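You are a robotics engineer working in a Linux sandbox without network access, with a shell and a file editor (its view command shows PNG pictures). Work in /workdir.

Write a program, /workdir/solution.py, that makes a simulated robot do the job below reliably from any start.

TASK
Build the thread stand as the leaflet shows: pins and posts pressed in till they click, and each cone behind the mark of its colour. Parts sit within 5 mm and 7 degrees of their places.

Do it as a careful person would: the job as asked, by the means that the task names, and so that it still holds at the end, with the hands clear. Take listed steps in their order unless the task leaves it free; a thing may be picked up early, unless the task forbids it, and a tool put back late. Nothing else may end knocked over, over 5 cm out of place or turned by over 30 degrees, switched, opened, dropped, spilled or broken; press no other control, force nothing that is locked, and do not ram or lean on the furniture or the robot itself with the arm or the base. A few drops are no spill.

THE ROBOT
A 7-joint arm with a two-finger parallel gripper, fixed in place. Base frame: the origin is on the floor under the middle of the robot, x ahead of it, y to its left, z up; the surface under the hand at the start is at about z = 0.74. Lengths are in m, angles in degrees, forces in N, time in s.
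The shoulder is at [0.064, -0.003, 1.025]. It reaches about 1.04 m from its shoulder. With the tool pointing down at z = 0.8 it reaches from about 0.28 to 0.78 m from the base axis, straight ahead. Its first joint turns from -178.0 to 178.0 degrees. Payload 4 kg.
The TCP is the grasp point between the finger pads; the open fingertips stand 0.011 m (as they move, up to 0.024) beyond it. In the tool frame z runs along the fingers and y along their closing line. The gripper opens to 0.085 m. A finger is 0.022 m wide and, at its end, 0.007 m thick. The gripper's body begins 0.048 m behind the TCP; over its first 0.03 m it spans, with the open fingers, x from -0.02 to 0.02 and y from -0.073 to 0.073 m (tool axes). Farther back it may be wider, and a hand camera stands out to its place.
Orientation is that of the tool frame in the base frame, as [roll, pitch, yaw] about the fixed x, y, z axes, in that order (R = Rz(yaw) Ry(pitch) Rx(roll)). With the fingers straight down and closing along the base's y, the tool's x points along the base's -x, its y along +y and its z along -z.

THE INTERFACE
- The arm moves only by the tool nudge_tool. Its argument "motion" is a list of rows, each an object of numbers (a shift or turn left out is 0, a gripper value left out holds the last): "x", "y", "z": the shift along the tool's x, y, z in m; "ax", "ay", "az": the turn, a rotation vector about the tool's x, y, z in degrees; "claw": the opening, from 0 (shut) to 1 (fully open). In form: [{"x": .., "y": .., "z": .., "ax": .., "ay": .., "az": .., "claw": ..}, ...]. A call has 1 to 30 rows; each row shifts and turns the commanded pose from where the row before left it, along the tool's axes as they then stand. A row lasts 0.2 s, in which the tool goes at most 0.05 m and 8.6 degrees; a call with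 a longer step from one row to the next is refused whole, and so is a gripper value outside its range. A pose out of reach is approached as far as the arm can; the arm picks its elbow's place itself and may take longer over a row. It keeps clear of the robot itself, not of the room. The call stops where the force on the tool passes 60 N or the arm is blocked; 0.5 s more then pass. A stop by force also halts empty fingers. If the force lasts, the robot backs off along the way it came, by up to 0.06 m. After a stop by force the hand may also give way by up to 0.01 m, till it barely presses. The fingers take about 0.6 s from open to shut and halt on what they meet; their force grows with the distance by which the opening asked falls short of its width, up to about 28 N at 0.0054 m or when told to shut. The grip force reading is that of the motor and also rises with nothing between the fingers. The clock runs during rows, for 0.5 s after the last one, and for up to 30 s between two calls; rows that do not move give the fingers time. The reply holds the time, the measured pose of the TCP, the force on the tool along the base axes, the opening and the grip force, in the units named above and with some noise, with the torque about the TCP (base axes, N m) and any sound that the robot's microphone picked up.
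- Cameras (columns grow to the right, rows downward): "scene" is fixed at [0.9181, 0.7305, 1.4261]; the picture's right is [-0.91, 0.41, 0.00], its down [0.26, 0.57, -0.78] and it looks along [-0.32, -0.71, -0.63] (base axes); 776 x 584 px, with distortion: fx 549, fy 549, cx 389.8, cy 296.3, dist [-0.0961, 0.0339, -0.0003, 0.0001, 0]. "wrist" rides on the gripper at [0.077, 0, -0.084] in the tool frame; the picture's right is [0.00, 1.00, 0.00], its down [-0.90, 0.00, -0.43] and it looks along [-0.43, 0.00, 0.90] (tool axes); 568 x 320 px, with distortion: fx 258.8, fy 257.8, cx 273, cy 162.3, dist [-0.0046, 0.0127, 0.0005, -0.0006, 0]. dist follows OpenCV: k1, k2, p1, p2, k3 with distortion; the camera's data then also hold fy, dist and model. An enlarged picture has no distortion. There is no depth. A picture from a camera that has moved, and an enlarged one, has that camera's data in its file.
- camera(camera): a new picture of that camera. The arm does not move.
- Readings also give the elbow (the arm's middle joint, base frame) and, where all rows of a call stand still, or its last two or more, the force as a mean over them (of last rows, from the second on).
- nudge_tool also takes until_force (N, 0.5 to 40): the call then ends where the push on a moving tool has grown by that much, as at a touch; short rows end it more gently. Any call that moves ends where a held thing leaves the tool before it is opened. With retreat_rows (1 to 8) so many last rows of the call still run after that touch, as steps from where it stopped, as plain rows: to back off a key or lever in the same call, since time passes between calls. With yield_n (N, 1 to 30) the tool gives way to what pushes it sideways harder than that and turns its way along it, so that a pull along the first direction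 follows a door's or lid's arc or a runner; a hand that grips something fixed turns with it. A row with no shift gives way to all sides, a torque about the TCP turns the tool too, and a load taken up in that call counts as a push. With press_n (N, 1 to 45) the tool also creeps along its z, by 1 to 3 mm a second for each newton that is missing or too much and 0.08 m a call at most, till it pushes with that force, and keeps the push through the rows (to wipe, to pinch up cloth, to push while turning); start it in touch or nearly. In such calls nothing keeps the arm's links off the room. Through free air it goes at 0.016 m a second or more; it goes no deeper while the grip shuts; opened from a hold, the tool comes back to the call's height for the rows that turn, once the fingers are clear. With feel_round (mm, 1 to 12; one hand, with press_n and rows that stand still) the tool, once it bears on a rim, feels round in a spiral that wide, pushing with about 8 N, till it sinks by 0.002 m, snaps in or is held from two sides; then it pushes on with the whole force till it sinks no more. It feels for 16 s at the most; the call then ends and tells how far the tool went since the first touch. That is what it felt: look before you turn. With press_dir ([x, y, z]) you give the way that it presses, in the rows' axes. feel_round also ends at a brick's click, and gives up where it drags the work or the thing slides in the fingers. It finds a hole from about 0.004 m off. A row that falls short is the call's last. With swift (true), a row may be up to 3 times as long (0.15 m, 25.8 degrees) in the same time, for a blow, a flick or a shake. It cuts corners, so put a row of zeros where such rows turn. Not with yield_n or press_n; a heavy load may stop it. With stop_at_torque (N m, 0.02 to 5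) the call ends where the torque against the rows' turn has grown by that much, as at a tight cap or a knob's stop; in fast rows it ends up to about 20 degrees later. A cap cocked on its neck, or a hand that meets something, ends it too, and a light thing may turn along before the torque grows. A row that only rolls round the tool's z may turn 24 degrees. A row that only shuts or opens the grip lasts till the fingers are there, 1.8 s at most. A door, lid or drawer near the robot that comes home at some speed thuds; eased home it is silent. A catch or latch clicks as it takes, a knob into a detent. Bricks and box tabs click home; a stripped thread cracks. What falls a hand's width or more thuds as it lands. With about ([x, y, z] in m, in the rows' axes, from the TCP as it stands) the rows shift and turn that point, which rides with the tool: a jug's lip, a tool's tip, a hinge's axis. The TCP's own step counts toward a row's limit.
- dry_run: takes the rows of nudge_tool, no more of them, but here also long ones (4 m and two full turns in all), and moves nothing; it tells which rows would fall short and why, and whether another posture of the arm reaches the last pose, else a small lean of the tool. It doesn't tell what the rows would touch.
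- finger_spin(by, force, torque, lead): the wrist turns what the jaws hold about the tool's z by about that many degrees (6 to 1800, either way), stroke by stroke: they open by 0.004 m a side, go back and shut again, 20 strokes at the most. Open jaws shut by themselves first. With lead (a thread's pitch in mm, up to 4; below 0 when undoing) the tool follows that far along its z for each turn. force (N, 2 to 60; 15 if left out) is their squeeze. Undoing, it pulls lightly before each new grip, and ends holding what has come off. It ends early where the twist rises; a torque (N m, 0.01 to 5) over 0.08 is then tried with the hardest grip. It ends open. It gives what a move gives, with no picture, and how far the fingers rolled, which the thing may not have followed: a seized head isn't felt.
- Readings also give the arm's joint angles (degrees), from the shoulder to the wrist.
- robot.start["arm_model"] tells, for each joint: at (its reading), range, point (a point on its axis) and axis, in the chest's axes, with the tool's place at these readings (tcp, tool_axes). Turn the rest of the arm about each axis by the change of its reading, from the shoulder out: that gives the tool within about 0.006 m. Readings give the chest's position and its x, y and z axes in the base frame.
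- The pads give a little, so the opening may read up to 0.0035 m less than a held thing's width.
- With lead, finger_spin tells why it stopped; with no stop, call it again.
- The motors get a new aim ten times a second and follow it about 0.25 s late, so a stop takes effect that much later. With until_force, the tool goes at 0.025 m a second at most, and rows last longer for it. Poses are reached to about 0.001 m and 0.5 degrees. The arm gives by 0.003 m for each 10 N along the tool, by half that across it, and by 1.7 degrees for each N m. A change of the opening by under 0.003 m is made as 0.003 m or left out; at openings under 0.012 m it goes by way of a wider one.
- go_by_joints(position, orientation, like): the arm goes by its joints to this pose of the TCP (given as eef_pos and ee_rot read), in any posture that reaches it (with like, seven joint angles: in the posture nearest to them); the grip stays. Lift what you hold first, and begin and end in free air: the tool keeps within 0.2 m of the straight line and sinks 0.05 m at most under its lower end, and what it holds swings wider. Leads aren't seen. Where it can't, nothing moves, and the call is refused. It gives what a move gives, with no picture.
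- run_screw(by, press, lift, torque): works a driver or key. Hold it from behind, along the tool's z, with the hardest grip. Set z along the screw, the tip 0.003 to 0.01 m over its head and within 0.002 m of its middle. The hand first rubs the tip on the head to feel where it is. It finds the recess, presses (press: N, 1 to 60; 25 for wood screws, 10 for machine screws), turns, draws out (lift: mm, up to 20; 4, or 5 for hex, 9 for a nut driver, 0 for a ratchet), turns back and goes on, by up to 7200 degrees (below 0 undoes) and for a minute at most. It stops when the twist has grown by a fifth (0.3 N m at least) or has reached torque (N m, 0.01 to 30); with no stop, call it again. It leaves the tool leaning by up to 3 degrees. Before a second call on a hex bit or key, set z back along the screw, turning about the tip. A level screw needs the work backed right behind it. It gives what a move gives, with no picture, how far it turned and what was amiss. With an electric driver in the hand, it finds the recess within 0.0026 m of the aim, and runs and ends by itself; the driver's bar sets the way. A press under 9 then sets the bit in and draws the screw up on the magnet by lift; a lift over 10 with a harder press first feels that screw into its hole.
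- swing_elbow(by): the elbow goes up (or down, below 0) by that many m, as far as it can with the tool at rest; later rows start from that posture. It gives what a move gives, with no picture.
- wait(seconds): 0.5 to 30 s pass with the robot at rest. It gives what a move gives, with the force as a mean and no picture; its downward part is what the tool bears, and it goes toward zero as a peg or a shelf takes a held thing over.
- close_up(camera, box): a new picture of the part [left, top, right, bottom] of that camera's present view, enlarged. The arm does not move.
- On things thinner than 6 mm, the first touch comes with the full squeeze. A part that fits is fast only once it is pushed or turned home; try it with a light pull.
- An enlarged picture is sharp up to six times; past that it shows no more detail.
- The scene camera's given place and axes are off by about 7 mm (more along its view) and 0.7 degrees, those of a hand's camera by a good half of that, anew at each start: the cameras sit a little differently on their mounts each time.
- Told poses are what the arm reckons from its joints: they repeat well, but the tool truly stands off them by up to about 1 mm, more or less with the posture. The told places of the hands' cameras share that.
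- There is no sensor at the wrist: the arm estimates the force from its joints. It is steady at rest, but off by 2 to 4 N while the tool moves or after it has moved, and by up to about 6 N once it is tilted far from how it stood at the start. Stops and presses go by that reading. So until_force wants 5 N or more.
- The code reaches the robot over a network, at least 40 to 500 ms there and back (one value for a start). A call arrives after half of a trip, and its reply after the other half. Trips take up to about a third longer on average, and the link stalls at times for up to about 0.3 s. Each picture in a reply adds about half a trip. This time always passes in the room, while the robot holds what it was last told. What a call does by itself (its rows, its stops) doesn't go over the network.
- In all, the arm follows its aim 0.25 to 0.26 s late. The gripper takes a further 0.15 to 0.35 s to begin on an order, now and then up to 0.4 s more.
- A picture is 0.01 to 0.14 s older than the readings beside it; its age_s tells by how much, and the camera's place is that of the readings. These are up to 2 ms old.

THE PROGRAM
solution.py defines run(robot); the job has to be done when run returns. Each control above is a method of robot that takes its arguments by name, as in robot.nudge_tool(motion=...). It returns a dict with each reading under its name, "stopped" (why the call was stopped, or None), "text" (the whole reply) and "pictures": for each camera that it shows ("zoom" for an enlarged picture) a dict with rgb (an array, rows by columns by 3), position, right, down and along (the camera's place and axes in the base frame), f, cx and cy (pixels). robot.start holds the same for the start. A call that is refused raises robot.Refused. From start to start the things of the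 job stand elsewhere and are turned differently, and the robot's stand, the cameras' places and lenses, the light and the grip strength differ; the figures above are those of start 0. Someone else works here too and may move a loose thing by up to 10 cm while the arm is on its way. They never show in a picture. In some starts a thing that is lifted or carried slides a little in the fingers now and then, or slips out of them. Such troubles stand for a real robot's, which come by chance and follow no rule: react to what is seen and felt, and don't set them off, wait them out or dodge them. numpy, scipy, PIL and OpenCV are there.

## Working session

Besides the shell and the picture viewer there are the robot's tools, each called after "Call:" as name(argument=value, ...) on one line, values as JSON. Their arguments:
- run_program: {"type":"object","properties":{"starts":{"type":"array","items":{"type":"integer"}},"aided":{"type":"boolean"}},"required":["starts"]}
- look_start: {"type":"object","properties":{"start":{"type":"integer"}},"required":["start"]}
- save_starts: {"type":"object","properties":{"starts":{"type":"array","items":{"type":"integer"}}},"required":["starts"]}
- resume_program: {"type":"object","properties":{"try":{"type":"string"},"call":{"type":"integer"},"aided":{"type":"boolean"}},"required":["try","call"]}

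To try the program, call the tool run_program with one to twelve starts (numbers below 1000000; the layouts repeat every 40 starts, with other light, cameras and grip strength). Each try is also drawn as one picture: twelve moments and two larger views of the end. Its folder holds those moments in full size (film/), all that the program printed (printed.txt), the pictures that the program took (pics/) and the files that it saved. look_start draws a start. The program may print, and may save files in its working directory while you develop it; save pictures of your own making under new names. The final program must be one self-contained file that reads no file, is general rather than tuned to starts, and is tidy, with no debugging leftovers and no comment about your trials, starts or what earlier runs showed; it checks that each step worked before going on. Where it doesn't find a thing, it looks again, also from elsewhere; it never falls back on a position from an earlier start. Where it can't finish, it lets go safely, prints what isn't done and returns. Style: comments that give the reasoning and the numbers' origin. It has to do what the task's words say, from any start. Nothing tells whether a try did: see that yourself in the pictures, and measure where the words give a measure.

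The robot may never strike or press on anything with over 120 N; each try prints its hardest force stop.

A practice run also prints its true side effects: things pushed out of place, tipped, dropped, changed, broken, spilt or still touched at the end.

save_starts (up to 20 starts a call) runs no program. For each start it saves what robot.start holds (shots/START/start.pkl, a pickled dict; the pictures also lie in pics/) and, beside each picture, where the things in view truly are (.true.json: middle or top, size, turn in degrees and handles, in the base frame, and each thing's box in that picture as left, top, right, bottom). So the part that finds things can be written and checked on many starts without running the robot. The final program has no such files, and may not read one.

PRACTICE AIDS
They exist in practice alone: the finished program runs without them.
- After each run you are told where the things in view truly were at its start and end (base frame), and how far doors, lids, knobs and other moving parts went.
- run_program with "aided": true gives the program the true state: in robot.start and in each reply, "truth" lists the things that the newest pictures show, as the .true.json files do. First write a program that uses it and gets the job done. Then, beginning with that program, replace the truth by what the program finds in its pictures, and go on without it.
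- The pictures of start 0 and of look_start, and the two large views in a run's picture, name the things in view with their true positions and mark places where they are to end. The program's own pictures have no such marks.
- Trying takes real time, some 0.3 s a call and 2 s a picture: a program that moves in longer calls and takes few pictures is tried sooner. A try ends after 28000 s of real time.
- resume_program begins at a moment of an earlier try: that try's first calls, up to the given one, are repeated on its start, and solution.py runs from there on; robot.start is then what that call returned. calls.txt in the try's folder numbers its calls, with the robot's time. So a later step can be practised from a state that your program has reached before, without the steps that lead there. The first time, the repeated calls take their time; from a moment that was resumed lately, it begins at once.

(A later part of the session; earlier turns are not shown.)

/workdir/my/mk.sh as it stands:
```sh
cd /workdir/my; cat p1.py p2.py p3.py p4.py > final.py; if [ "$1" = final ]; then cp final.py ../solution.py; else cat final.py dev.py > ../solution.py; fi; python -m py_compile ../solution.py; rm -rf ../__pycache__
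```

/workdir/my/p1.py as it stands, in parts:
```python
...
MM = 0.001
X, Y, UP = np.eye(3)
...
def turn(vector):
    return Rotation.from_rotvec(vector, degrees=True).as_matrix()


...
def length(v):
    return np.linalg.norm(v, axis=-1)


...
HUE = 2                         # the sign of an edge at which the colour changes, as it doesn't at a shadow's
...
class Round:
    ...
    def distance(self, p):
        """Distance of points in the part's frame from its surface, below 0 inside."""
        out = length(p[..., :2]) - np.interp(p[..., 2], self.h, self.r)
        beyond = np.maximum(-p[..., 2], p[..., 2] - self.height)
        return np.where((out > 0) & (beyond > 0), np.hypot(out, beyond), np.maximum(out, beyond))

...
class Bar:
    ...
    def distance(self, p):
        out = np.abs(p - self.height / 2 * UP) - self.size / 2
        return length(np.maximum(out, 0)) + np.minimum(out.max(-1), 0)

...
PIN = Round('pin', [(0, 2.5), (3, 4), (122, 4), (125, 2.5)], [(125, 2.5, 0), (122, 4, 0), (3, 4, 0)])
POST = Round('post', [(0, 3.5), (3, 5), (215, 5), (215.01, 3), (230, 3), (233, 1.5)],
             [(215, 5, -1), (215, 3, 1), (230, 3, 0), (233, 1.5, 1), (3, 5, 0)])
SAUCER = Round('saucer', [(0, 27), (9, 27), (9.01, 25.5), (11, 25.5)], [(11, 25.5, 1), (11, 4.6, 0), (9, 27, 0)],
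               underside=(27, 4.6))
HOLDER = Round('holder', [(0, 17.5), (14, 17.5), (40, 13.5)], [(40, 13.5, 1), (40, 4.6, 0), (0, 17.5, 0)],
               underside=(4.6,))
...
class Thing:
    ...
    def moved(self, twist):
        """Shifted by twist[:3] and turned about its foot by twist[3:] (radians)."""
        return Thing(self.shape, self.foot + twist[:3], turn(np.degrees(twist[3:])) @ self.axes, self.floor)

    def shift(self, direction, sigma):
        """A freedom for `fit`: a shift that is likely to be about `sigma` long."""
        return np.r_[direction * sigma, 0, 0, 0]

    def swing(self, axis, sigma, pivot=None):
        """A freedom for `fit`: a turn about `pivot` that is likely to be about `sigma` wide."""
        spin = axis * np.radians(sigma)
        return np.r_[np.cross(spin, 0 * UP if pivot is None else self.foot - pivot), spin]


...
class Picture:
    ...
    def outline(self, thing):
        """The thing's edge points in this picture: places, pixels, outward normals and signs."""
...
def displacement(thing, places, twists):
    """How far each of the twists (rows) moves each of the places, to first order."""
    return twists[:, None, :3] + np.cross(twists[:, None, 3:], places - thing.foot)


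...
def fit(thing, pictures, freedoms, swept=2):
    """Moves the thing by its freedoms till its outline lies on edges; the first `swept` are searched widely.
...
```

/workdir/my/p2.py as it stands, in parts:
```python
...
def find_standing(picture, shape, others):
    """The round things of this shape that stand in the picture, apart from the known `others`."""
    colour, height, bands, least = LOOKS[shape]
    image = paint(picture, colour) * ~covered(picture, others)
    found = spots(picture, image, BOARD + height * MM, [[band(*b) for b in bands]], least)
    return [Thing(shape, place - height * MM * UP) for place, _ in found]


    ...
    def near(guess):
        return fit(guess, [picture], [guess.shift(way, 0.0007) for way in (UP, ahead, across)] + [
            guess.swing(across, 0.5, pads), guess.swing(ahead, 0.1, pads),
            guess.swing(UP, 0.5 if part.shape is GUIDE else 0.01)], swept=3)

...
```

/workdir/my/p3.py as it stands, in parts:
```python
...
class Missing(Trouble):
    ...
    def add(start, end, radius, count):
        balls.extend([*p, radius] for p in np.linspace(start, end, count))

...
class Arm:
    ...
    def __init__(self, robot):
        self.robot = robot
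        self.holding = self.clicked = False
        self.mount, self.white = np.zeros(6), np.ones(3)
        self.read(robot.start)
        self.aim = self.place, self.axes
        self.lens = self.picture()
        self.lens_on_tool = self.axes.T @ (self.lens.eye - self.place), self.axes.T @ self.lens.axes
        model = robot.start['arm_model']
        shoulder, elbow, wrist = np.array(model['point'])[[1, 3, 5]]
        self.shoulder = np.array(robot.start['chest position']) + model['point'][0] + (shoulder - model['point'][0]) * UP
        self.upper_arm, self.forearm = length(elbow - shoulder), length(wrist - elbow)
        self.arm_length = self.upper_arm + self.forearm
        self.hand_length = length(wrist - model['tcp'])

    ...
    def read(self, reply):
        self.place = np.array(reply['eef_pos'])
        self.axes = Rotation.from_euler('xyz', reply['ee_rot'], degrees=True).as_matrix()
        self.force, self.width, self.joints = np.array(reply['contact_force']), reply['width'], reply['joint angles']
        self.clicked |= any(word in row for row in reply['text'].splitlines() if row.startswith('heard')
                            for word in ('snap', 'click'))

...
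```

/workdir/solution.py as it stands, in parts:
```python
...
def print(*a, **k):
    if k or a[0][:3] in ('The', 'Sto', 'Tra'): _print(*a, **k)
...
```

View /workdir/runs/038_start27/film.png

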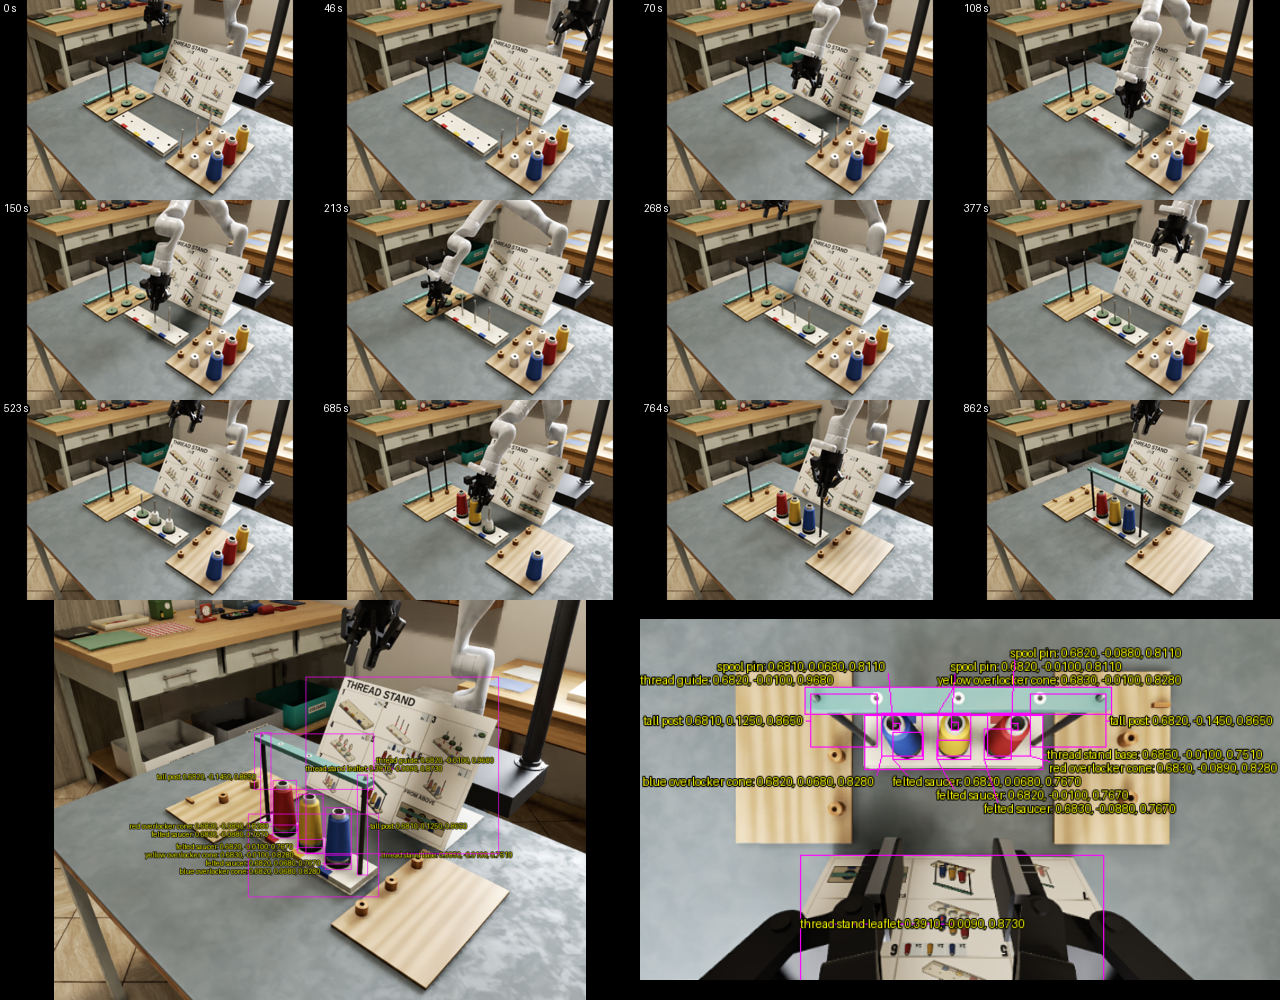

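View /workdir/start0/pics/000_scene.png

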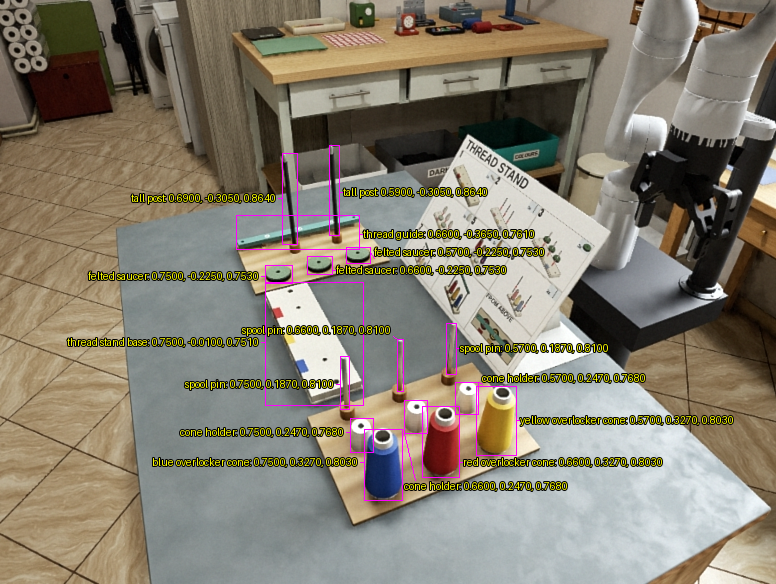

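```bash
cd /workdir/my; sh mk.sh final; python smoke.py; wc ../solution.py; awk 'length>120{print FILENAME": "FNR": "length": "$0}' p1.py p2.py p3.py p4.py; python -m pyflakes ../solution.py 2>&1 | head; python - <<'E'
import ast,re
s=open('/workdir/solution.py').read(); t=ast.parse(s)
names=set()
for n in ast.walk(t):
    if isinstance(n,(ast.FunctionDef,ast.ClassDef)): names.add(n.name)
    if isinstance(n,ast.Name) and isinstance(n.ctx,ast.Store): names.add(n.id)
    if isinstance(n,ast.Attribute) and isinstance(n.ctx,ast.Store): names.add(n.attr)
print([n for n in names if len(re.findall(r'\b'+n+r'\b',s))<2])
print([l for l in s.splitlines() if re.search(r'open\(|truth|pickle|trial|debug|start \d|TODO',l)])
E
```

```text
Stopped, because the base was not found. Not in place: everything.
 1686 11648 89774 ../solution.py
p1.py: 328: 125:     return np.select([signs == 0, signs == HUE], [length(step) / np.sqrt(3), length(step - light[..., None])], signs * light)
p2.py: 250: 121:         other = near(fit(guess, [picture], wide + [guess.shift(ahead, 0.001), guess.swing(across, 1, pads)], swept=3)[0])
p3.py: 73: 121:         self.shoulder = np.array(robot.start['chest position']) + model['point'][0] + (shoulder - model['point'][0]) * UP
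p4.py: 15: 122: FALLEN_GRIPS = {PIN: (0.068, 0.085, 0.05, 0.1, 0.114), POST: (0.12, 0.15, 0.09, 0.18), SAUCER: (0.005,), HOLDER: (0.017,),
p4.py: 38: 121: PECKS = [turn(a * UP) @ X * r * MM for r, apart in ((0, 180), (2, 90), (4, 45), (6.5, 30)) for a in range(0, 360, apart)]
p4.py: 137: 122:             gaps = self.gaps([(place + z * UP, axes) for z in np.linspace(0, rise, int(rise / 0.015) + 2)], balls, ignore)
p4.py: 209: 124:             found = [t for t in find_standing(picture, shape, others) if self.leaflet.distance(t.top) > 0]   # not a drawing
p4.py: 360: 122:         for (rank, tilt), (k, point), frame in itertools.product(enumerate(tilts), enumerate(part.point(points)), frames):
python3.13: No module named pyflakes
['run']
['        trial = thing.moved(amounts @ freedoms)', '            places, uv, normals, signs = picture.outline(trial)', '                nudged = picture.pixel(places + 0.01 * displacement(trial, places, freedoms))']
```

```bash
cd /workdir/my; cat > ed21.py <<'E'
from sub import sub as _s, span
sub = lambda f,a,b: _s(f,(a,b))
sub('p1.py','''    return np.select([signs == 0, signs == HUE], [length(step) / np.sqrt(3), length(step - light[..., None])], signs * light)
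''','''    either, hue = length(step) / np.sqrt(3), length(step - light[..., None])
    return np.select([signs == 0, signs == HUE], [either, hue], signs * light)
''')
sub('p1.py','trial = thing.moved(amounts @ freedoms)','moved = thing.moved(amounts @ freedoms)')
sub('p1.py','picture.outline(trial)','picture.outline(moved)')
sub('p1.py','displacement(trial, places','displacement(moved, places')
sub('p2.py','''        other = near(fit(guess, [picture], wide + [guess.shift(ahead, 0.001), guess.swing(across, 1, pads)], swept=3)[0])
''','''        rough, _ = fit(guess, [picture], wide + [guess.shift(ahead, 0.001), guess.swing(across, 1, pads)], swept=3)
        other = near(rough)
''')
sub('p3.py','''        shoulder, elbow, wrist = np.array(model['point'])[[1, 3, 5]]
        self.shoulder = np.array(robot.start['chest position']) + model['point'][0] + (shoulder - model['point'][0]) * UP
''','''        root, shoulder, elbow, wrist = np.array(model['point'])[[0, 1, 3, 5]]
        self.shoulder = np.array(robot.start['chest position']) + root + (shoulder - root) * UP
''')
sub('p4.py','''FALLEN_GRIPS = {PIN: (0.068, 0.085, 0.05, 0.1, 0.114), POST: (0.12, 0.15, 0.09, 0.18), SAUCER: (0.005,), HOLDER: (0.017,),
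''','''FALLEN_GRIPS = {PIN: (0.068, 0.085, 0.05, 0.1, 0.114),
                POST: (0.12, 0.15, 0.09, 0.18),
                SAUCER: (0.005,),
                HOLDER: (0.017,),
''')
sub('p4.py','''PECKS = [turn(a * UP) @ X * r * MM for r, apart in ((0, 180), (2, 90), (4, 45), (6.5, 30)) for a in range(0, 360, apart)]
''','''PECKS = [turn(angle * UP) @ X * radius * MM
         for radius, apart in ((0, 180), (2, 90), (4, 45), (6.5, 30)) for angle in range(0, 360, apart)]
''')
sub('p4.py','''            gaps = self.gaps([(place + z * UP, axes) for z in np.linspace(0, rise, int(rise / 0.015) + 2)], balls, ignore)
''','''            way = [(place + z * UP, axes) for z in np.linspace(0, rise, int(rise / 0.015) + 2)]
            gaps = self.gaps(way, balls, ignore)
''')
sub('p4.py','''            found = [t for t in find_standing(picture, shape, others) if self.leaflet.distance(t.top) > 0]   # not a drawing
''','''            found = [t for t in find_standing(picture, shape, others)
                     if self.leaflet.distance(t.top) > 0]       # not a drawing on the leaflet
''')
sub('p4.py','''        for (rank, tilt), (k, point), frame in itertools.product(enumerate(tilts), enumerate(part.point(points)), frames):
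''','''        points = part.point(points)
        for (rank, tilt), (k, point), frame in itertools.product(enumerate(tilts), enumerate(points), frames):
''')
E
python ed21.py; sh mk.sh final; python smoke.py; awk 'length>120' ../solution.py | wc -l; md5sum ../solution.py; mkdir -p bak7; cp p?.py final.py bak7/; tail -20 ../solution.py
```

```text
Stopped, because the base was not found. Not in place: everything.
0
8f6bb934cffc7671152b2ed4a8e16ab8  ../solution.py
            if done is None:
                raise Trouble(f'the {self.to_do[0][0].name} is not to be had')
            self.to_do.remove(done)
            self.built.append(done)
        self.travel([*STATIONS[0], SURVEY_HEIGHT], hand(0, 25))


def run(robot):
    builder = Builder(robot)
    try:
        builder.prepare()
        builder.build()
        print('The thread stand is built.')
    except Trouble as trouble:
        left = 'everything' if builder.to_do is None else ', '.join(shape.name for shape, _ in builder.to_do)
        print(f'Stopped, because {trouble}. Not in place: {left or "nothing"}.')
        try:
            builder.give_up()
        except Trouble as trouble:
            print(f'The hand stays where it is, because {trouble}.')
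```

Call:
run_program(starts=[224,225,226,227,228,229,230,231,232,233,234,235])

```text
start 224: the program ran to its end; ended at 602 s after 427 calls; force stops 0; side effects: none; picture: runs/040_start224/film.png
truly, at the start (base frame, m): thread stand base middle [0.75, -0.01, 0.751], turned 90.0 degrees; felted saucer middle [0.75, -0.225, 0.753], turned 90.0 degrees; cone holder middle [0.75, 0.247, 0.768], turned 90.0 degrees; red overlocker cone middle [0.66, 0.327, 0.803], turned 90.0 degrees; felted saucer middle [0.66, -0.225, 0.753], turned 90.0 degrees; cone holder middle [0.66, 0.247, 0.768], turned 90.0 degrees; yellow overlocker cone middle [0.57, 0.327, 0.803], turned 90.0 degrees; felted saucer middle [0.57, -0.225, 0.753], turned 90.0 degrees; cone holder middle [0.57, 0.247, 0.768], turned 90.0 degrees; blue overlocker cone middle [0.75, 0.327, 0.803], turned 90.0 degrees; thread guide middle [0.66, -0.365, 0.761], turned 180.0 degrees; spool pin middle [0.75, 0.187, 0.81], turned 90.0 degrees; spool pin middle [0.66, 0.187, 0.81], turned 90.0 degrees; spool pin middle [0.57, 0.187, 0.81], turned 90.0 degrees; tall post middle [0.69, -0.305, 0.864], turned 90.0 degrees; tall post middle [0.59, -0.305, 0.864], turned 90.0 degrees
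truly, at the end (base frame, m): thread stand base middle [0.689, -0.01, 0.751], turned 90.0 degrees; felted saucer middle [0.686, 0.069, 0.767], turned 99.0 degrees; red overlocker cone middle [0.684, -0.089, 0.828], turned 60.0 degrees; felted saucer middle [0.685, -0.01, 0.767], turned 105.0 degrees; cone holder middle [0.685, -0.009, 0.793], turned 61.0 degrees; yellow overlocker cone middle [0.685, -0.009, 0.828], turned 50.0 degrees; felted saucer middle [0.686, -0.088, 0.767], turned 140.0 degrees; blue overlocker cone middle [0.686, 0.069, 0.828], turned 51.0 degrees; thread guide middle [0.685, -0.01, 0.968], turned 90.0 degrees; spool pin middle [0.685, -0.009, 0.811], turned 75.0 degrees; spool pin middle [0.686, 0.069, 0.811], turned 76.0 degrees; spool pin middle [0.685, -0.088, 0.811], turned 75.0 degrees; tall post middle [0.685, -0.145, 0.865], turned 120.0 degrees; tall post middle [0.685, 0.125, 0.865], turned 120.0 degrees; thread stand leaflet middle [0.389, -0.017, 0.873], turned 88.0 degrees
The thread stand is built.

start 225: the program ran to its end; ended at 810 s after 447 calls; force stops 0; side effects: none; picture: runs/040_start225/film.png
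truly, at the start (base frame, m): thread stand base middle [0.75, -0.01, 0.751], turned 90.0 degrees; felted saucer middle [0.75, -0.225, 0.753], turned 90.0 degrees; cone holder middle [0.75, 0.247, 0.768], turned 90.0 degrees; red overlocker cone middle [0.66, 0.327, 0.803], turned 90.0 degrees; felted saucer middle [0.66, -0.225, 0.753], turned 90.0 degrees; cone holder middle [0.66, 0.247, 0.768], turned 90.0 degrees; yellow overlocker cone middle [0.57, 0.327, 0.803], turned 90.0 degrees; felted saucer middle [0.57, -0.225, 0.753], turned 90.0 degrees; cone holder middle [0.57, 0.247, 0.768], turned 90.0 degrees; blue overlocker cone middle [0.75, 0.327, 0.803], turned 90.0 degrees; thread guide middle [0.66, -0.365, 0.761], turned 180.0 degrees; spool pin middle [0.75, 0.187, 0.81], turned 90.0 degrees; spool pin middle [0.66, 0.187, 0.81], turned 90.0 degrees; spool pin middle [0.57, 0.187, 0.81], turned 90.0 degrees; tall post middle [0.69, -0.305, 0.864], turned 90.0 degrees; tall post middle [0.59, -0.305, 0.864], turned 90.0 degrees
truly, at the end (base frame, m): thread stand base middle [0.686, -0.01, 0.751], turned 90.0 degrees; felted saucer middle [0.682, 0.068, 0.767], turned 105.0 degrees; red overlocker cone middle [0.682, -0.09, 0.828], turned 60.0 degrees; felted saucer middle [0.681, -0.01, 0.767], turned 105.0 degrees; cone holder middle [0.683, -0.011, 0.793], turned 61.0 degrees; yellow overlocker cone middle [0.683, -0.011, 0.828], turned 50.0 degrees; felted saucer middle [0.683, -0.088, 0.767], turned 140.0 degrees; blue overlocker cone middle [0.682, 0.068, 0.828], turned 54.0 degrees; thread guide middle [0.682, -0.01, 0.968], turned 90.0 degrees; spool pin middle [0.682, -0.011, 0.811], turned 75.0 degrees; spool pin middle [0.681, 0.068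, 0.811], turned 75.0 degrees; spool pin middle [0.682, -0.089, 0.811], turned 75.0 degrees; tall post middle [0.682, -0.145, 0.865], turned 120.0 degrees; tall post middle [0.681, 0.125, 0.865], turned 120.0 degrees; thread stand leaflet middle [0.385, 0.0, 0.873], turned 90.0 degrees
holder: it slipped out of the fingers
The thread stand is built.

start 226: the program ran to its end; ended at 813 s after 426 calls; force stops 0; side effects: none; picture: runs/040_start226/film.png
truly, at the start (base frame, m): thread stand base middle [0.75, -0.01, 0.751], turned 90.0 degrees; felted saucer middle [0.75, -0.225, 0.753], turned 90.0 degrees; cone holder middle [0.75, 0.247, 0.768], turned 90.0 degrees; red overlocker cone middle [0.66, 0.327, 0.803], turned 90.0 degrees; felted saucer middle [0.66, -0.225, 0.753], turned 90.0 degrees; cone holder middle [0.66, 0.247, 0.768], turned 90.0 degrees; yellow overlocker cone middle [0.57, 0.327, 0.803], turned 90.0 degrees; felted saucer middle [0.57, -0.225, 0.753], turned 90.0 degrees; cone holder middle [0.57, 0.247, 0.768], turned 90.0 degrees; blue overlocker cone middle [0.75, 0.327, 0.803], turned 90.0 degrees; thread guide middle [0.66, -0.365, 0.761], turned 180.0 degrees; spool pin middle [0.75, 0.187, 0.81], turned 90.0 degrees; spool pin middle [0.66, 0.187, 0.81], turned 90.0 degrees; spool pin middle [0.57, 0.187, 0.81], turned 90.0 degrees; tall post middle [0.69, -0.305, 0.864], turned 90.0 degrees; tall post middle [0.59, -0.305, 0.864], turned 90.0 degrees
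truly, at the end (base frame, m): thread stand base middle [0.686, -0.01, 0.751], turned 90.0 degrees; felted saucer middle [0.683, 0.068, 0.767], turned 105.0 degrees; red overlocker cone middle [0.681, -0.089, 0.828], turned 60.0 degrees; felted saucer middle [0.682, -0.009, 0.767], turned 105.0 degrees; cone holder middle [0.683, -0.01, 0.793], turned 61.0 degrees; yellow overlocker cone middle [0.683, -0.01, 0.828], turned 50.0 degrees; felted saucer middle [0.681, -0.088, 0.767], turned 140.0 degrees; blue overlocker cone middle [0.682, 0.067, 0.828], turned 40.0 degrees; thread guide middle [0.682, -0.01, 0.968], turned 90.0 degrees; spool pin middle [0.682, -0.01, 0.811], turned 75.0 degrees; spool pin middle [0.682, 0.067, 0.812], turned 75.0 degrees; spool pin middle [0.682, -0.088, 0.812], turned 75.0 degrees; tall post middle [0.682, -0.145, 0.865], turned 120.0 degrees; tall post middle [0.682, 0.125, 0.865], turned 120.0 degrees; thread stand leaflet middle [0.393, 0.085, 0.873], turned 89.0 degrees
The thread stand is built.

start 227: the program ran to its end; ended at 624 s after 430 calls; force stops 0; side effects: none; picture: runs/040_start227/film.png
truly, at the start (base frame, m): thread stand base middle [0.75, -0.01, 0.751], turned 90.0 degrees; felted saucer middle [0.75, -0.225, 0.753], turned 90.0 degrees; cone holder middle [0.75, 0.247, 0.768], turned 90.0 degrees; red overlocker cone middle [0.66, 0.327, 0.803], turned 90.0 degrees; felted saucer middle [0.66, -0.225, 0.753], turned 90.0 degrees; cone holder middle [0.66, 0.247, 0.768], turned 90.0 degrees; yellow overlocker cone middle [0.57, 0.327, 0.803], turned 90.0 degrees; felted saucer middle [0.57, -0.225, 0.753], turned 90.0 degrees; cone holder middle [0.57, 0.247, 0.768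], turned 90.0 degrees; blue overlocker cone middle [0.75, 0.327, 0.803], turned 90.0 degrees; thread guide middle [0.66, -0.365, 0.761], turned 180.0 degrees; spool pin middle [0.75, 0.187, 0.81], turned 90.0 degrees; spool pin middle [0.66, 0.187, 0.81], turned 90.0 degrees; spool pin middle [0.57, 0.187, 0.81], turned 90.0 degrees; tall post middle [0.69, -0.305, 0.864], turned 90.0 degrees; tall post middle [0.59, -0.305, 0.864], turned 90.0 degrees
truly, at the end (base frame, m): thread stand base middle [0.686, -0.01, 0.751], turned 90.0 degrees; felted saucer middle [0.682, 0.067, 0.767], turned 105.0 degrees; red overlocker cone middle [0.682, -0.088, 0.828], turned 61.0 degrees; felted saucer middle [0.682, -0.01, 0.767], turned 105.0 degrees; cone holder middle [0.681, -0.01, 0.793], turned 60.0 degrees; yellow overlocker cone middle [0.681, -0.011, 0.828], turned 50.0 degrees; felted saucer middle [0.682, -0.088, 0.767], turned 140.0 degrees; blue overlocker cone middle [0.681, 0.067, 0.828], turned 50.0 degrees; thread guide middle [0.681, -0.011, 0.968], turned 90.0 degrees; spool pin middle [0.682, -0.01, 0.811], turned 75.0 degrees; spool pin middle [0.681, 0.067, 0.811], turned 75.0 degrees; spool pin middle [0.682, -0.088, 0.811], turned 75.0 degrees; tall post middle [0.681, -0.145, 0.865], turned 120.0 degrees; tall post middle [0.682, 0.125, 0.865], turned 120.0 degrees; thread stand leaflet middle [0.391, -0.009, 0.873], turned 90.0 degrees
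The thread stand is built.

start 228: the program ran to its end; ended at 688 s after 429 calls; force stops 0; side effects: none; picture: runs/040_start228/film.png
truly, at the start (base frame, m): thread stand base middle [0.75, -0.01, 0.751], turned 90.0 degrees; felted saucer middle [0.75, -0.225, 0.753], turned 90.0 degrees; cone holder middle [0.76, 0.251, 0.768], turned 88.0 degrees; red overlocker cone middle [0.673, 0.335, 0.803], turned 88.0 degrees; felted saucer middle [0.66, -0.225, 0.753], turned 90.0 degrees; cone holder middle [0.67, 0.255, 0.768], turned 88.0 degrees; yellow overlocker cone middle [0.583, 0.338, 0.803], turned 88.0 degrees; felted saucer middle [0.57, -0.225, 0.753], turned 90.0 degrees; cone holder middle [0.58, 0.258, 0.768], turned 88.0 degrees; blue overlocker cone middle [0.763, 0.331, 0.803], turned 88.0 degrees; thread guide middle [0.66, -0.365, 0.761], turned 180.0 degrees; spool pin middle [0.757, 0.191, 0.81], turned 88.0 degrees; spool pin middle [0.668, 0.195, 0.81], turned 88.0 degrees; spool pin middle [0.578, 0.199, 0.81], turned 88.0 degrees; tall post middle [0.69, -0.305, 0.864], turned 90.0 degrees; tall post middle [0.59, -0.305, 0.864], turned 90.0 degrees
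truly, at the end (base frame, m): thread stand base middle [0.689, -0.01, 0.751], turned 90.0 degrees; felted saucer middle [0.686, 0.068, 0.767], turned 105.0 degrees; red overlocker cone middle [0.686, -0.089, 0.828], turned 57.0 degrees; felted saucer middle [0.685, -0.01, 0.767], turned 105.0 degrees; cone holder middle [0.685, -0.009, 0.793], turned 58.0 degrees; yellow overlocker cone middle [0.685, -0.009, 0.828], turned 48.0 degrees; felted saucer middle [0.685, -0.088, 0.767], turned 140.0 degrees; blue overlocker cone middle [0.687, 0.068, 0.828], turned 37.0 degrees; thread guide middle [0.685, -0.011, 0.968], turned 90.0 degrees; spool pin middle [0.686, 0.068, 0.811], turned 73.0 degrees; spool pin middle [0.685, -0.009, 0.811], turned 73.0 degrees; spool pin middle [0.685, -0.088, 0.811], turned 73.0 degrees; tall post middle [0.684, -0.145, 0.865], turned 120.0 degrees; tall post middle [0.686, 0.125, 0.865], turned 115.0 degrees; thread stand leaflet middle [0.389, -0.019, 0.873], turned 92.0 degrees
The thread stand is built.

start 229: the program ran to its end; ended at 640 s after 453 calls; force stops 0; side effects: none; picture: runs/040_start229/film.png
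truly, at the start (base frame, m): thread stand base middle [0.75, -0.01, 0.751], turned 90.0 degrees; felted saucer middle [0.75, -0.225, 0.753], turned 90.0 degrees; cone holder middle [0.757, 0.253, 0.768], turned 89.0 degrees; red overlocker cone middle [0.668, 0.334, 0.803], turned 89.0 degrees; felted saucer middle [0.66, -0.225, 0.753], turned 90.0 degrees; cone holder middle [0.667, 0.254, 0.768], turned 89.0 degrees; yellow overlocker cone middle [0.578, 0.336, 0.803], turned 89.0 degrees; felted saucer middle [0.57, -0.225, 0.753], turned 90.0 degrees; cone holder middle [0.577, 0.256, 0.768], turned 89.0 degrees; blue overlocker cone middle [0.758, 0.333, 0.803], turned 89.0 degrees; thread guide middle [0.66, -0.365, 0.761], turned 180.0 degrees; spool pin middle [0.756, 0.193, 0.81], turned 89.0 degrees; spool pin middle [0.666, 0.194, 0.81], turned 89.0 degrees; spool pin middle [0.576, 0.196, 0.81], turned 89.0 degrees; tall post middle [0.69, -0.305, 0.864], turned 90.0 degrees; tall post middle [0.59, -0.305, 0.864], turned 90.0 degrees
truly, at the end (base frame, m): thread stand base middle [0.689, -0.01, 0.751], turned 90.0 degrees; felted saucer middle [0.685, 0.068, 0.767], turned 105.0 degrees; red overlocker cone middle [0.685, -0.087, 0.828], turned 60.0 degrees; felted saucer middle [0.686, -0.011, 0.767], turned 105.0 degrees; cone holder middle [0.686, -0.011, 0.793], turned 59.0 degrees; yellow overlocker cone middle [0.687, -0.011, 0.828], turned 46.0 degrees; felted saucer middle [0.685, -0.088, 0.767], turned 140.0 degrees; blue overlocker cone middle [0.686, 0.068, 0.828], turned 49.0 degrees; thread guide middle [0.685, -0.01, 0.968], turned 90.0 degrees; spool pin middle [0.686, 0.068, 0.811], turned 74.0 degrees; spool pin middle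 [0.686, -0.01, 0.811], turned 74.0 degrees; spool pin middle [0.685, -0.088, 0.811], turned 75.0 degrees; tall post middle [0.685, -0.145, 0.865], turned 120.0 degrees; tall post middle [0.686, 0.125, 0.865], turned 118.0 degrees; thread stand leaflet middle [0.389, 0.004, 0.873], turned 89.0 degrees
The thread stand is built.

start 230: the program ran to its end; ended at 705 s after 425 calls; force stops 0; side effects: none; picture: runs/040_start230/film.png
truly, at the start (base frame, m): thread stand base middle [0.75, -0.01, 0.751], turned 90.0 degrees; felted saucer middle [0.75, -0.225, 0.753], turned 90.0 degrees; cone holder middle [0.75, 0.247, 0.768], turned 90.0 degrees; red overlocker cone middle [0.66, 0.327, 0.803], turned 90.0 degrees; felted saucer middle [0.66, -0.225, 0.753], turned 90.0 degrees; cone holder middle [0.66, 0.247, 0.768], turned 90.0 degrees; yellow overlocker cone middle [0.57, 0.327, 0.803], turned 90.0 degrees; felted saucer middle [0.57, -0.225, 0.753], turned 90.0 degrees; cone holder middle [0.57, 0.247, 0.768], turned 90.0 degrees; blue overlocker cone middle [0.75, 0.327, 0.803], turned 90.0 degrees; thread guide middle [0.66, -0.365, 0.761], turned 180.0 degrees; spool pin middle [0.75, 0.187, 0.81], turned 90.0 degrees; spool pin middle [0.66, 0.187, 0.81], turned 90.0 degrees; spool pin middle [0.57, 0.187, 0.81], turned 90.0 degrees; tall post middle [0.69, -0.305, 0.864], turned 90.0 degrees; tall post middle [0.59, -0.305, 0.864], turned 90.0 degrees
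truly, at the end (base frame, m): thread stand base middle [0.689, -0.01, 0.751], turned 90.0 degrees; felted saucer middle [0.685, 0.069, 0.767], turned 105.0 degrees; red overlocker cone middle [0.684, -0.089, 0.828], turned 59.0 degrees; felted saucer middle [0.685, -0.01, 0.767], turned 105.0 degrees; cone holder middle [0.684, -0.011, 0.793], turned 61.0 degrees; yellow overlocker cone middle [0.684, -0.011, 0.828], turned 50.0 degrees; felted saucer middle [0.685, -0.088, 0.767], turned 140.0 degrees; blue overlocker cone middle [0.685, 0.068, 0.828], turned 50.0 degrees; thread guide middle [0.686, -0.011, 0.968], turned 90.0 degrees; spool pin middle [0.684, -0.011, 0.811], turned 75.0 degrees; spool pin middle [0.686, 0.068, 0.811], turned 75.0 degrees; spool pin middle [0.685, -0.088, 0.811], turned 75.0 degrees; tall post middle [0.685, -0.145, 0.865], turned 120.0 degrees; tall post middle [0.686, 0.125, 0.865], turned 120.0 degrees; thread stand leaflet middle [0.39, -0.021, 0.873], turned 89.0 degrees
The thread stand is built.

start 231: the program ran to its end; ended at 912 s after 619 calls; force stops 0; side effects: none; picture: runs/040_start231/film.png
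truly, at the start (base frame, m): thread stand base middle [0.75, -0.01, 0.751], turned 90.0 degrees; felted saucer middle [0.755, -0.228, 0.753], turned 90.0 degrees; cone holder middle [0.75, 0.247, 0.768], turned 90.0 degrees; red overlocker cone middle [0.66, 0.327, 0.803], turned 90.0 degrees; felted saucer middle [0.665, -0.228, 0.753], turned 90.0 degrees; cone holder middle [0.66, 0.247, 0.768], turned 90.0 degrees; yellow overlocker cone middle [0.57, 0.327, 0.803], turned 90.0 degrees; felted saucer middle [0.575, -0.227, 0.753], turned 90.0 degrees; cone holder middle [0.57, 0.247, 0.768], turned 90.0 degrees; blue overlocker cone middle [0.75, 0.327, 0.803], turned 90.0 degrees; thread guide middle [0.665, -0.368, 0.761], turned 180.0 degrees; spool pin middle [0.75, 0.187, 0.81], turned 90.0 degrees; spool pin middle [0.66, 0.187, 0.81], turned 90.0 degrees; spool pin middle [0.57, 0.187, 0.81], turned 90.0 degrees; tall post middle [0.695, -0.308, 0.864], turned 90.0 degrees; tall post middle [0.595, -0.307, 0.864], turned 90.0 degrees
truly, at the end (base frame, m): thread stand base middle [0.686, -0.011, 0.751], turned 90.0 degrees; felted saucer middle [0.683, 0.067, 0.767], turned 105.0 degrees; red overlocker cone middle [0.683, -0.09, 0.828], turned 60.0 degrees; felted saucer middle [0.683, -0.011, 0.767], turned 105.0 degrees; cone holder middle [0.682, -0.012, 0.793], turned 59.0 degrees; yellow overlocker cone middle [0.682, -0.012, 0.828], turned 50.0 degrees; felted saucer middle [0.683, -0.088, 0.767], turned 140.0 degrees; blue overlocker cone middle [0.683, 0.067, 0.828], turned 49.0 degrees; thread guide middle [0.682, -0.01, 0.968], turned 90.0 degrees; spool pin middle [0.682, -0.011, 0.811], turned 75.0 degrees; spool pin middle [0.682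, 0.067, 0.811], turned 75.0 degrees; spool pin middle [0.683, -0.089, 0.811], turned 75.0 degrees; tall post middle [0.682, -0.146, 0.865], turned 120.0 degrees; tall post middle [0.682, 0.124, 0.865], turned 120.0 degrees; thread stand leaflet middle [0.387, 0.015, 0.873], turned 91.0 degrees
post: it does not find its way in
The thread stand is built.

start 232: the program ran to its end; ended at 766 s after 441 calls; force stops 0; side effects: none; picture: runs/040_start232/film.png
truly, at the start (base frame, m): thread stand base middle [0.75, -0.01, 0.751], turned 90.0 degrees; felted saucer middle [0.75, -0.225, 0.753], turned 90.0 degrees; cone holder middle [0.75, 0.247, 0.768], turned 90.0 degrees; red overlocker cone middle [0.66, 0.327, 0.803], turned 90.0 degrees; felted saucer middle [0.66, -0.225, 0.753], turned 90.0 degrees; cone holder middle [0.66, 0.247, 0.768], turned 90.0 degrees; yellow overlocker cone middle [0.57, 0.327, 0.803], turned 90.0 degrees; felted saucer middle [0.57, -0.225, 0.753], turned 90.0 degrees; cone holder middle [0.57, 0.247, 0.768], turned 90.0 degrees; blue overlocker cone middle [0.75, 0.327, 0.803], turned 90.0 degrees; thread guide middle [0.66, -0.365, 0.761], turned 180.0 degrees; spool pin middle [0.75, 0.187, 0.81], turned 90.0 degrees; spool pin middle [0.66, 0.187, 0.81], turned 90.0 degrees; spool pin middle [0.57, 0.187, 0.81], turned 90.0 degrees; tall post middle [0.69, -0.305, 0.864], turned 90.0 degrees; tall post middle [0.59, -0.305, 0.864], turned 90.0 degrees
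truly, at the end (base frame, m): thread stand base middle [0.686, -0.011, 0.751], turned 90.0 degrees; felted saucer middle [0.683, 0.067, 0.767], turned 105.0 degrees; red overlocker cone middle [0.682, -0.09, 0.828], turned 60.0 degrees; felted saucer middle [0.683, -0.011, 0.767], turned 105.0 degrees; cone holder middle [0.683, -0.011, 0.793], turned 60.0 degrees; yellow overlocker cone middle [0.683, -0.011, 0.828], turned 50.0 degrees; felted saucer middle [0.682, -0.089, 0.767], turned 125.0 degrees; blue overlocker cone middle [0.682, 0.067, 0.828], turned 50.0 degrees; thread guide middle [0.682, -0.011, 0.968], turned 90.0 degrees; spool pin middle [0.682, -0.011, 0.811], turned 75.0 degrees; spool pin middle [0.682, 0.067, 0.811], turned 75.0 degrees; spool pin middle [0.682, -0.089, 0.811], turned 75.0 degrees; tall post middle [0.681, -0.146, 0.865], turned 120.0 degrees; tall post middle [0.682, 0.124, 0.865], turned 120.0 degrees; thread stand leaflet middle [0.385, -0.01, 0.873], turned 90.0 degrees
holder: it is no longer where it was
The thread stand is built.

start 233: the program ran to its end; ended at 904 s after 458 calls; force stops 0; side effects: none; picture: runs/040_start233/film.png
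truly, at the start (base frame, m): thread stand base middle [0.75, -0.01, 0.751], turned 90.0 degrees; felted saucer middle [0.75, -0.225, 0.753], turned 90.0 degrees; cone holder middle [0.75, 0.247, 0.768], turned 90.0 degrees; red overlocker cone middle [0.66, 0.327, 0.803], turned 90.0 degrees; felted saucer middle [0.66, -0.225, 0.753], turned 90.0 degrees; cone holder middle [0.66, 0.247, 0.768], turned 90.0 degrees; yellow overlocker cone middle [0.57, 0.327, 0.803], turned 90.0 degrees; felted saucer middle [0.57, -0.225, 0.753], turned 90.0 degrees; cone holder middle [0.57, 0.247, 0.768], turned 90.0 degrees; blue overlocker cone middle [0.75, 0.327, 0.803], turned 90.0 degrees; thread guide middle [0.66, -0.365, 0.761], turned 180.0 degrees; spool pin middle [0.75, 0.187, 0.81], turned 90.0 degrees; spool pin middle [0.66, 0.187, 0.81], turned 90.0 degrees; spool pin middle [0.57, 0.187, 0.81], turned 90.0 degrees; tall post middle [0.69, -0.305, 0.864], turned 90.0 degrees; tall post middle [0.59, -0.305, 0.864], turned 90.0 degrees
truly, at the end (base frame, m): thread stand base middle [0.69, -0.001, 0.751], turned 90.0 degrees; felted saucer middle [0.687, 0.077, 0.767], turned 105.0 degrees; red overlocker cone middle [0.687, -0.08, 0.828], turned 60.0 degrees; felted saucer middle [0.686, -0.001, 0.767], turned 105.0 degrees; cone holder middle [0.687, -0.002, 0.793], turned 63.0 degrees; yellow overlocker cone middle [0.687, -0.002, 0.828], turned 50.0 degrees; felted saucer middle [0.687, -0.079, 0.767], turned 140.0 degrees; blue overlocker cone middle [0.687, 0.077, 0.828], turned 50.0 degrees; thread guide middle [0.686, -0.002, 0.968], turned 90.0 degrees; spool pin middle [0.687, -0.002, 0.811], turned 75.0 degrees; spool pin middle [0.686,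 0.077, 0.811], turned 75.0 degrees; spool pin middle [0.686, -0.079, 0.811], turned 75.0 degrees; tall post middle [0.686, -0.136, 0.865], turned 120.0 degrees; tall post middle [0.686, 0.134, 0.865], turned 120.0 degrees; thread stand leaflet middle [0.385, -0.01, 0.873], turned 90.0 degrees
guide: it slipped out of the fingers
The thread stand is built.

start 234: the program ran to its end; ended at 634 s after 425 calls; force stops 0; side effects: none; picture: runs/040_start234/film.png
truly, at the start (base frame, m): thread stand base middle [0.75, -0.01, 0.751], turned 90.0 degrees; felted saucer middle [0.75, -0.225, 0.753], turned 90.0 degrees; cone holder middle [0.75, 0.247, 0.768], turned 90.0 degrees; red overlocker cone middle [0.66, 0.327, 0.803], turned 90.0 degrees; felted saucer middle [0.66, -0.225, 0.753], turned 90.0 degrees; cone holder middle [0.66, 0.247, 0.768], turned 90.0 degrees; yellow overlocker cone middle [0.57, 0.327, 0.803], turned 90.0 degrees; felted saucer middle [0.57, -0.225, 0.753], turned 90.0 degrees; cone holder middle [0.57, 0.247, 0.768], turned 90.0 degrees; blue overlocker cone middle [0.75, 0.327, 0.803], turned 90.0 degrees; thread guide middle [0.66, -0.365, 0.761], turned 180.0 degrees; spool pin middle [0.75, 0.187, 0.81], turned 90.0 degrees; spool pin middle [0.66, 0.187, 0.81], turned 90.0 degrees; spool pin middle [0.57, 0.187, 0.81], turned 90.0 degrees; tall post middle [0.69, -0.305, 0.864], turned 90.0 degrees; tall post middle [0.59, -0.305, 0.864], turned 90.0 degrees
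truly, at the end (base frame, m): thread stand base middle [0.689, -0.01, 0.751], turned 90.0 degrees; felted saucer middle [0.686, 0.067, 0.767], turned 105.0 degrees; red overlocker cone middle [0.686, -0.089, 0.828], turned 60.0 degrees; felted saucer middle [0.686, -0.01, 0.767], turned 105.0 degrees; cone holder middle [0.686, -0.011, 0.793], turned 60.0 degrees; yellow overlocker cone middle [0.686, -0.011, 0.828], turned 50.0 degrees; felted saucer middle [0.686, -0.088, 0.767], turned 125.0 degrees; blue overlocker cone middle [0.686, 0.068, 0.828], turned 50.0 degrees; thread guide middle [0.685, -0.011, 0.968], turned 90.0 degrees; spool pin middle [0.686, -0.01, 0.811], turned 75.0 degrees; spool pin middle [0.686, 0.068, 0.811], turned 75.0 degrees; spool pin middle [0.686, -0.089, 0.811], turned 75.0 degrees; tall post middle [0.685, -0.145, 0.865], turned 120.0 degrees; tall post middle [0.686, 0.125, 0.865], turned 120.0 degrees; thread stand leaflet middle [0.385, -0.01, 0.873], turned 90.0 degrees
The thread stand is built.

start 235: the program ran to its end; ended at 768 s after 442 calls; force stops 0; side effects: none; picture: runs/040_start235/film.png
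truly, at the start (base frame, m): thread stand base middle [0.75, -0.01, 0.751], turned 90.0 degrees; felted saucer middle [0.75, -0.225, 0.753], turned 90.0 degrees; cone holder middle [0.75, 0.247, 0.768], turned 90.0 degrees; red overlocker cone middle [0.66, 0.327, 0.803], turned 90.0 degrees; felted saucer middle [0.66, -0.225, 0.753], turned 90.0 degrees; cone holder middle [0.66, 0.247, 0.768], turned 90.0 degrees; yellow overlocker cone middle [0.57, 0.327, 0.803], turned 90.0 degrees; felted saucer middle [0.57, -0.225, 0.753], turned 90.0 degrees; cone holder middle [0.57, 0.247, 0.768], turned 90.0 degrees; blue overlocker cone middle [0.75, 0.327, 0.803], turned 90.0 degrees; thread guide middle [0.66, -0.365, 0.761], turned 180.0 degrees; spool pin middle [0.75, 0.187, 0.81], turned 90.0 degrees; spool pin middle [0.66, 0.187, 0.81], turned 90.0 degrees; spool pin middle [0.57, 0.187, 0.81], turned 90.0 degrees; tall post middle [0.69, -0.305, 0.864], turned 90.0 degrees; tall post middle [0.59, -0.305, 0.864], turned 90.0 degrees
truly, at the end (base frame, m): thread stand base middle [0.689, -0.01, 0.751], turned 90.0 degrees; felted saucer middle [0.686, 0.068, 0.767], turned 105.0 degrees; red overlocker cone middle [0.686, -0.089, 0.828], turned 60.0 degrees; felted saucer middle [0.686, -0.01, 0.767], turned 104.0 degrees; cone holder middle [0.685, -0.011, 0.793], turned 111.0 degrees; yellow overlocker cone middle [0.685, -0.012, 0.828], turned 50.0 degrees; felted saucer middle [0.686, -0.089, 0.767], turned 125.0 degrees; blue overlocker cone middle [0.686, 0.067, 0.828], turned 50.0 degrees; thread guide middle [0.685, -0.011, 0.968], turned 90.0 degrees; spool pin middle [0.685, -0.011, 0.811], turned 75.0 degrees; spool pin middle [0.686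, 0.067, 0.811], turned 75.0 degrees; spool pin middle [0.686, -0.089, 0.811], turned 75.0 degrees; tall post middle [0.685, -0.145, 0.865], turned 120.0 degrees; tall post middle [0.685, 0.125, 0.865], turned 120.0 degrees; thread stand leaflet middle [0.385, -0.01, 0.873], turned 90.0 degrees
The thread stand is built.
```

```bash
cd /workdir/runs; ls -d *start26 *start66 *start106 *start146 *start186 2>/dev/null; ls 040_start231 040_start231/pics | head -20; ls 040_start231/pics | wc -l; awk '{print}' 040_start231/calls.txt | sed -n '335,420p' | awk '{printf "%s:%s:%s ", $1,$2,substr($4,1,5)}'; echo; ls ../shots/26 ../shots/26/pics; grep -il leaflet ../shots/*/pics/*.true.json | wc -l
```

```text
012_start106
040_start231:
calls.txt
film
film.png
pics
printed.txt
solution.py

040_start231/pics:
000_scene.json
000_scene.png
000_wrist.json
000_wrist.png
001_wrist.json
001_wrist.png
006_zoom.json
006_zoom.png
007_zoom.json
007_zoom.png
008_wrist.json
284
335:520.6:nudge 336:521.7:nudge 337:522.9:nudge 338:524.8:nudge 339:526.0:nudge 340:526.2:close 341:528.4:nudge 342:532.2:nudge 343:533.2:nudge 344:533.4:close 345:534.9:nudge 346:535.0:close 347:539.0:nudge 348:540.4:nudge 349:542.3:nudge 350:544.2:nudge 351:548.3:nudge 352:550.1:nudge 353:550.3:camer 354:550.6:close 355:550.9:close 356:553.4:nudge 357:554.6:nudge 358:555.7:nudge 359:556.8:nudge 360:557.8:nudge 361:560.0:nudge 362:561.1:nudge 363:562.2:nudge 364:563.2:nudge 365:564.3:nudge 366:565.7:nudge 367:567.6:nudge 368:568.6:nudge 369:568.8:close 370:573.4:nudge 371:574.4:nudge 372:574.5:close 373:576.0:nudge 374:576.2:close 375:580.1:nudge 376:581.6:nudge 377:583.4:nudge 378:584.6:nudge 379:586.9:nudge 380:588.0:nudge 381:588.1:camer 382:588.4:close 383:588.7:close 384:591.1:nudge 385:592.4:nudge 386:593.4:nudge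 387:594.5:nudge 388:595.5:nudge 389:597.1:nudge 390:598.7:nudge 391:598.9:close 392:601.4:nudge 393:602.5:nudge 394:603.5:nudge 395:604.6:nudge 396:606.2:nudge 397:607.8:nudge 398:608.0:close 399:610.6:nudge 400:611.7:nudge 401:613.2:nudge 402:614.9:nudge 403:615.0:close 404:617.5:nudge 405:618.6:nudge 406:619.6:nudge 407:620.7:nudge 408:622.4:nudge 409:624.0:nudge 410:624.2:close 411:626.6:nudge 412:627.7:nudge 413:628.7:nudge 414:629.8:nudge 415:631.3:nudge 416:633.1:nudge 417:633.3:close 418:636.0:nudge 419:637.0:nudge 420:638.1:nudge 
../shots/26:
pics
start.pkl

../shots/26/pics:
000_scene.json
000_scene.png
000_scene.true.json
000_wrist.json
000_wrist.png
000_wrist.true.json
0
```

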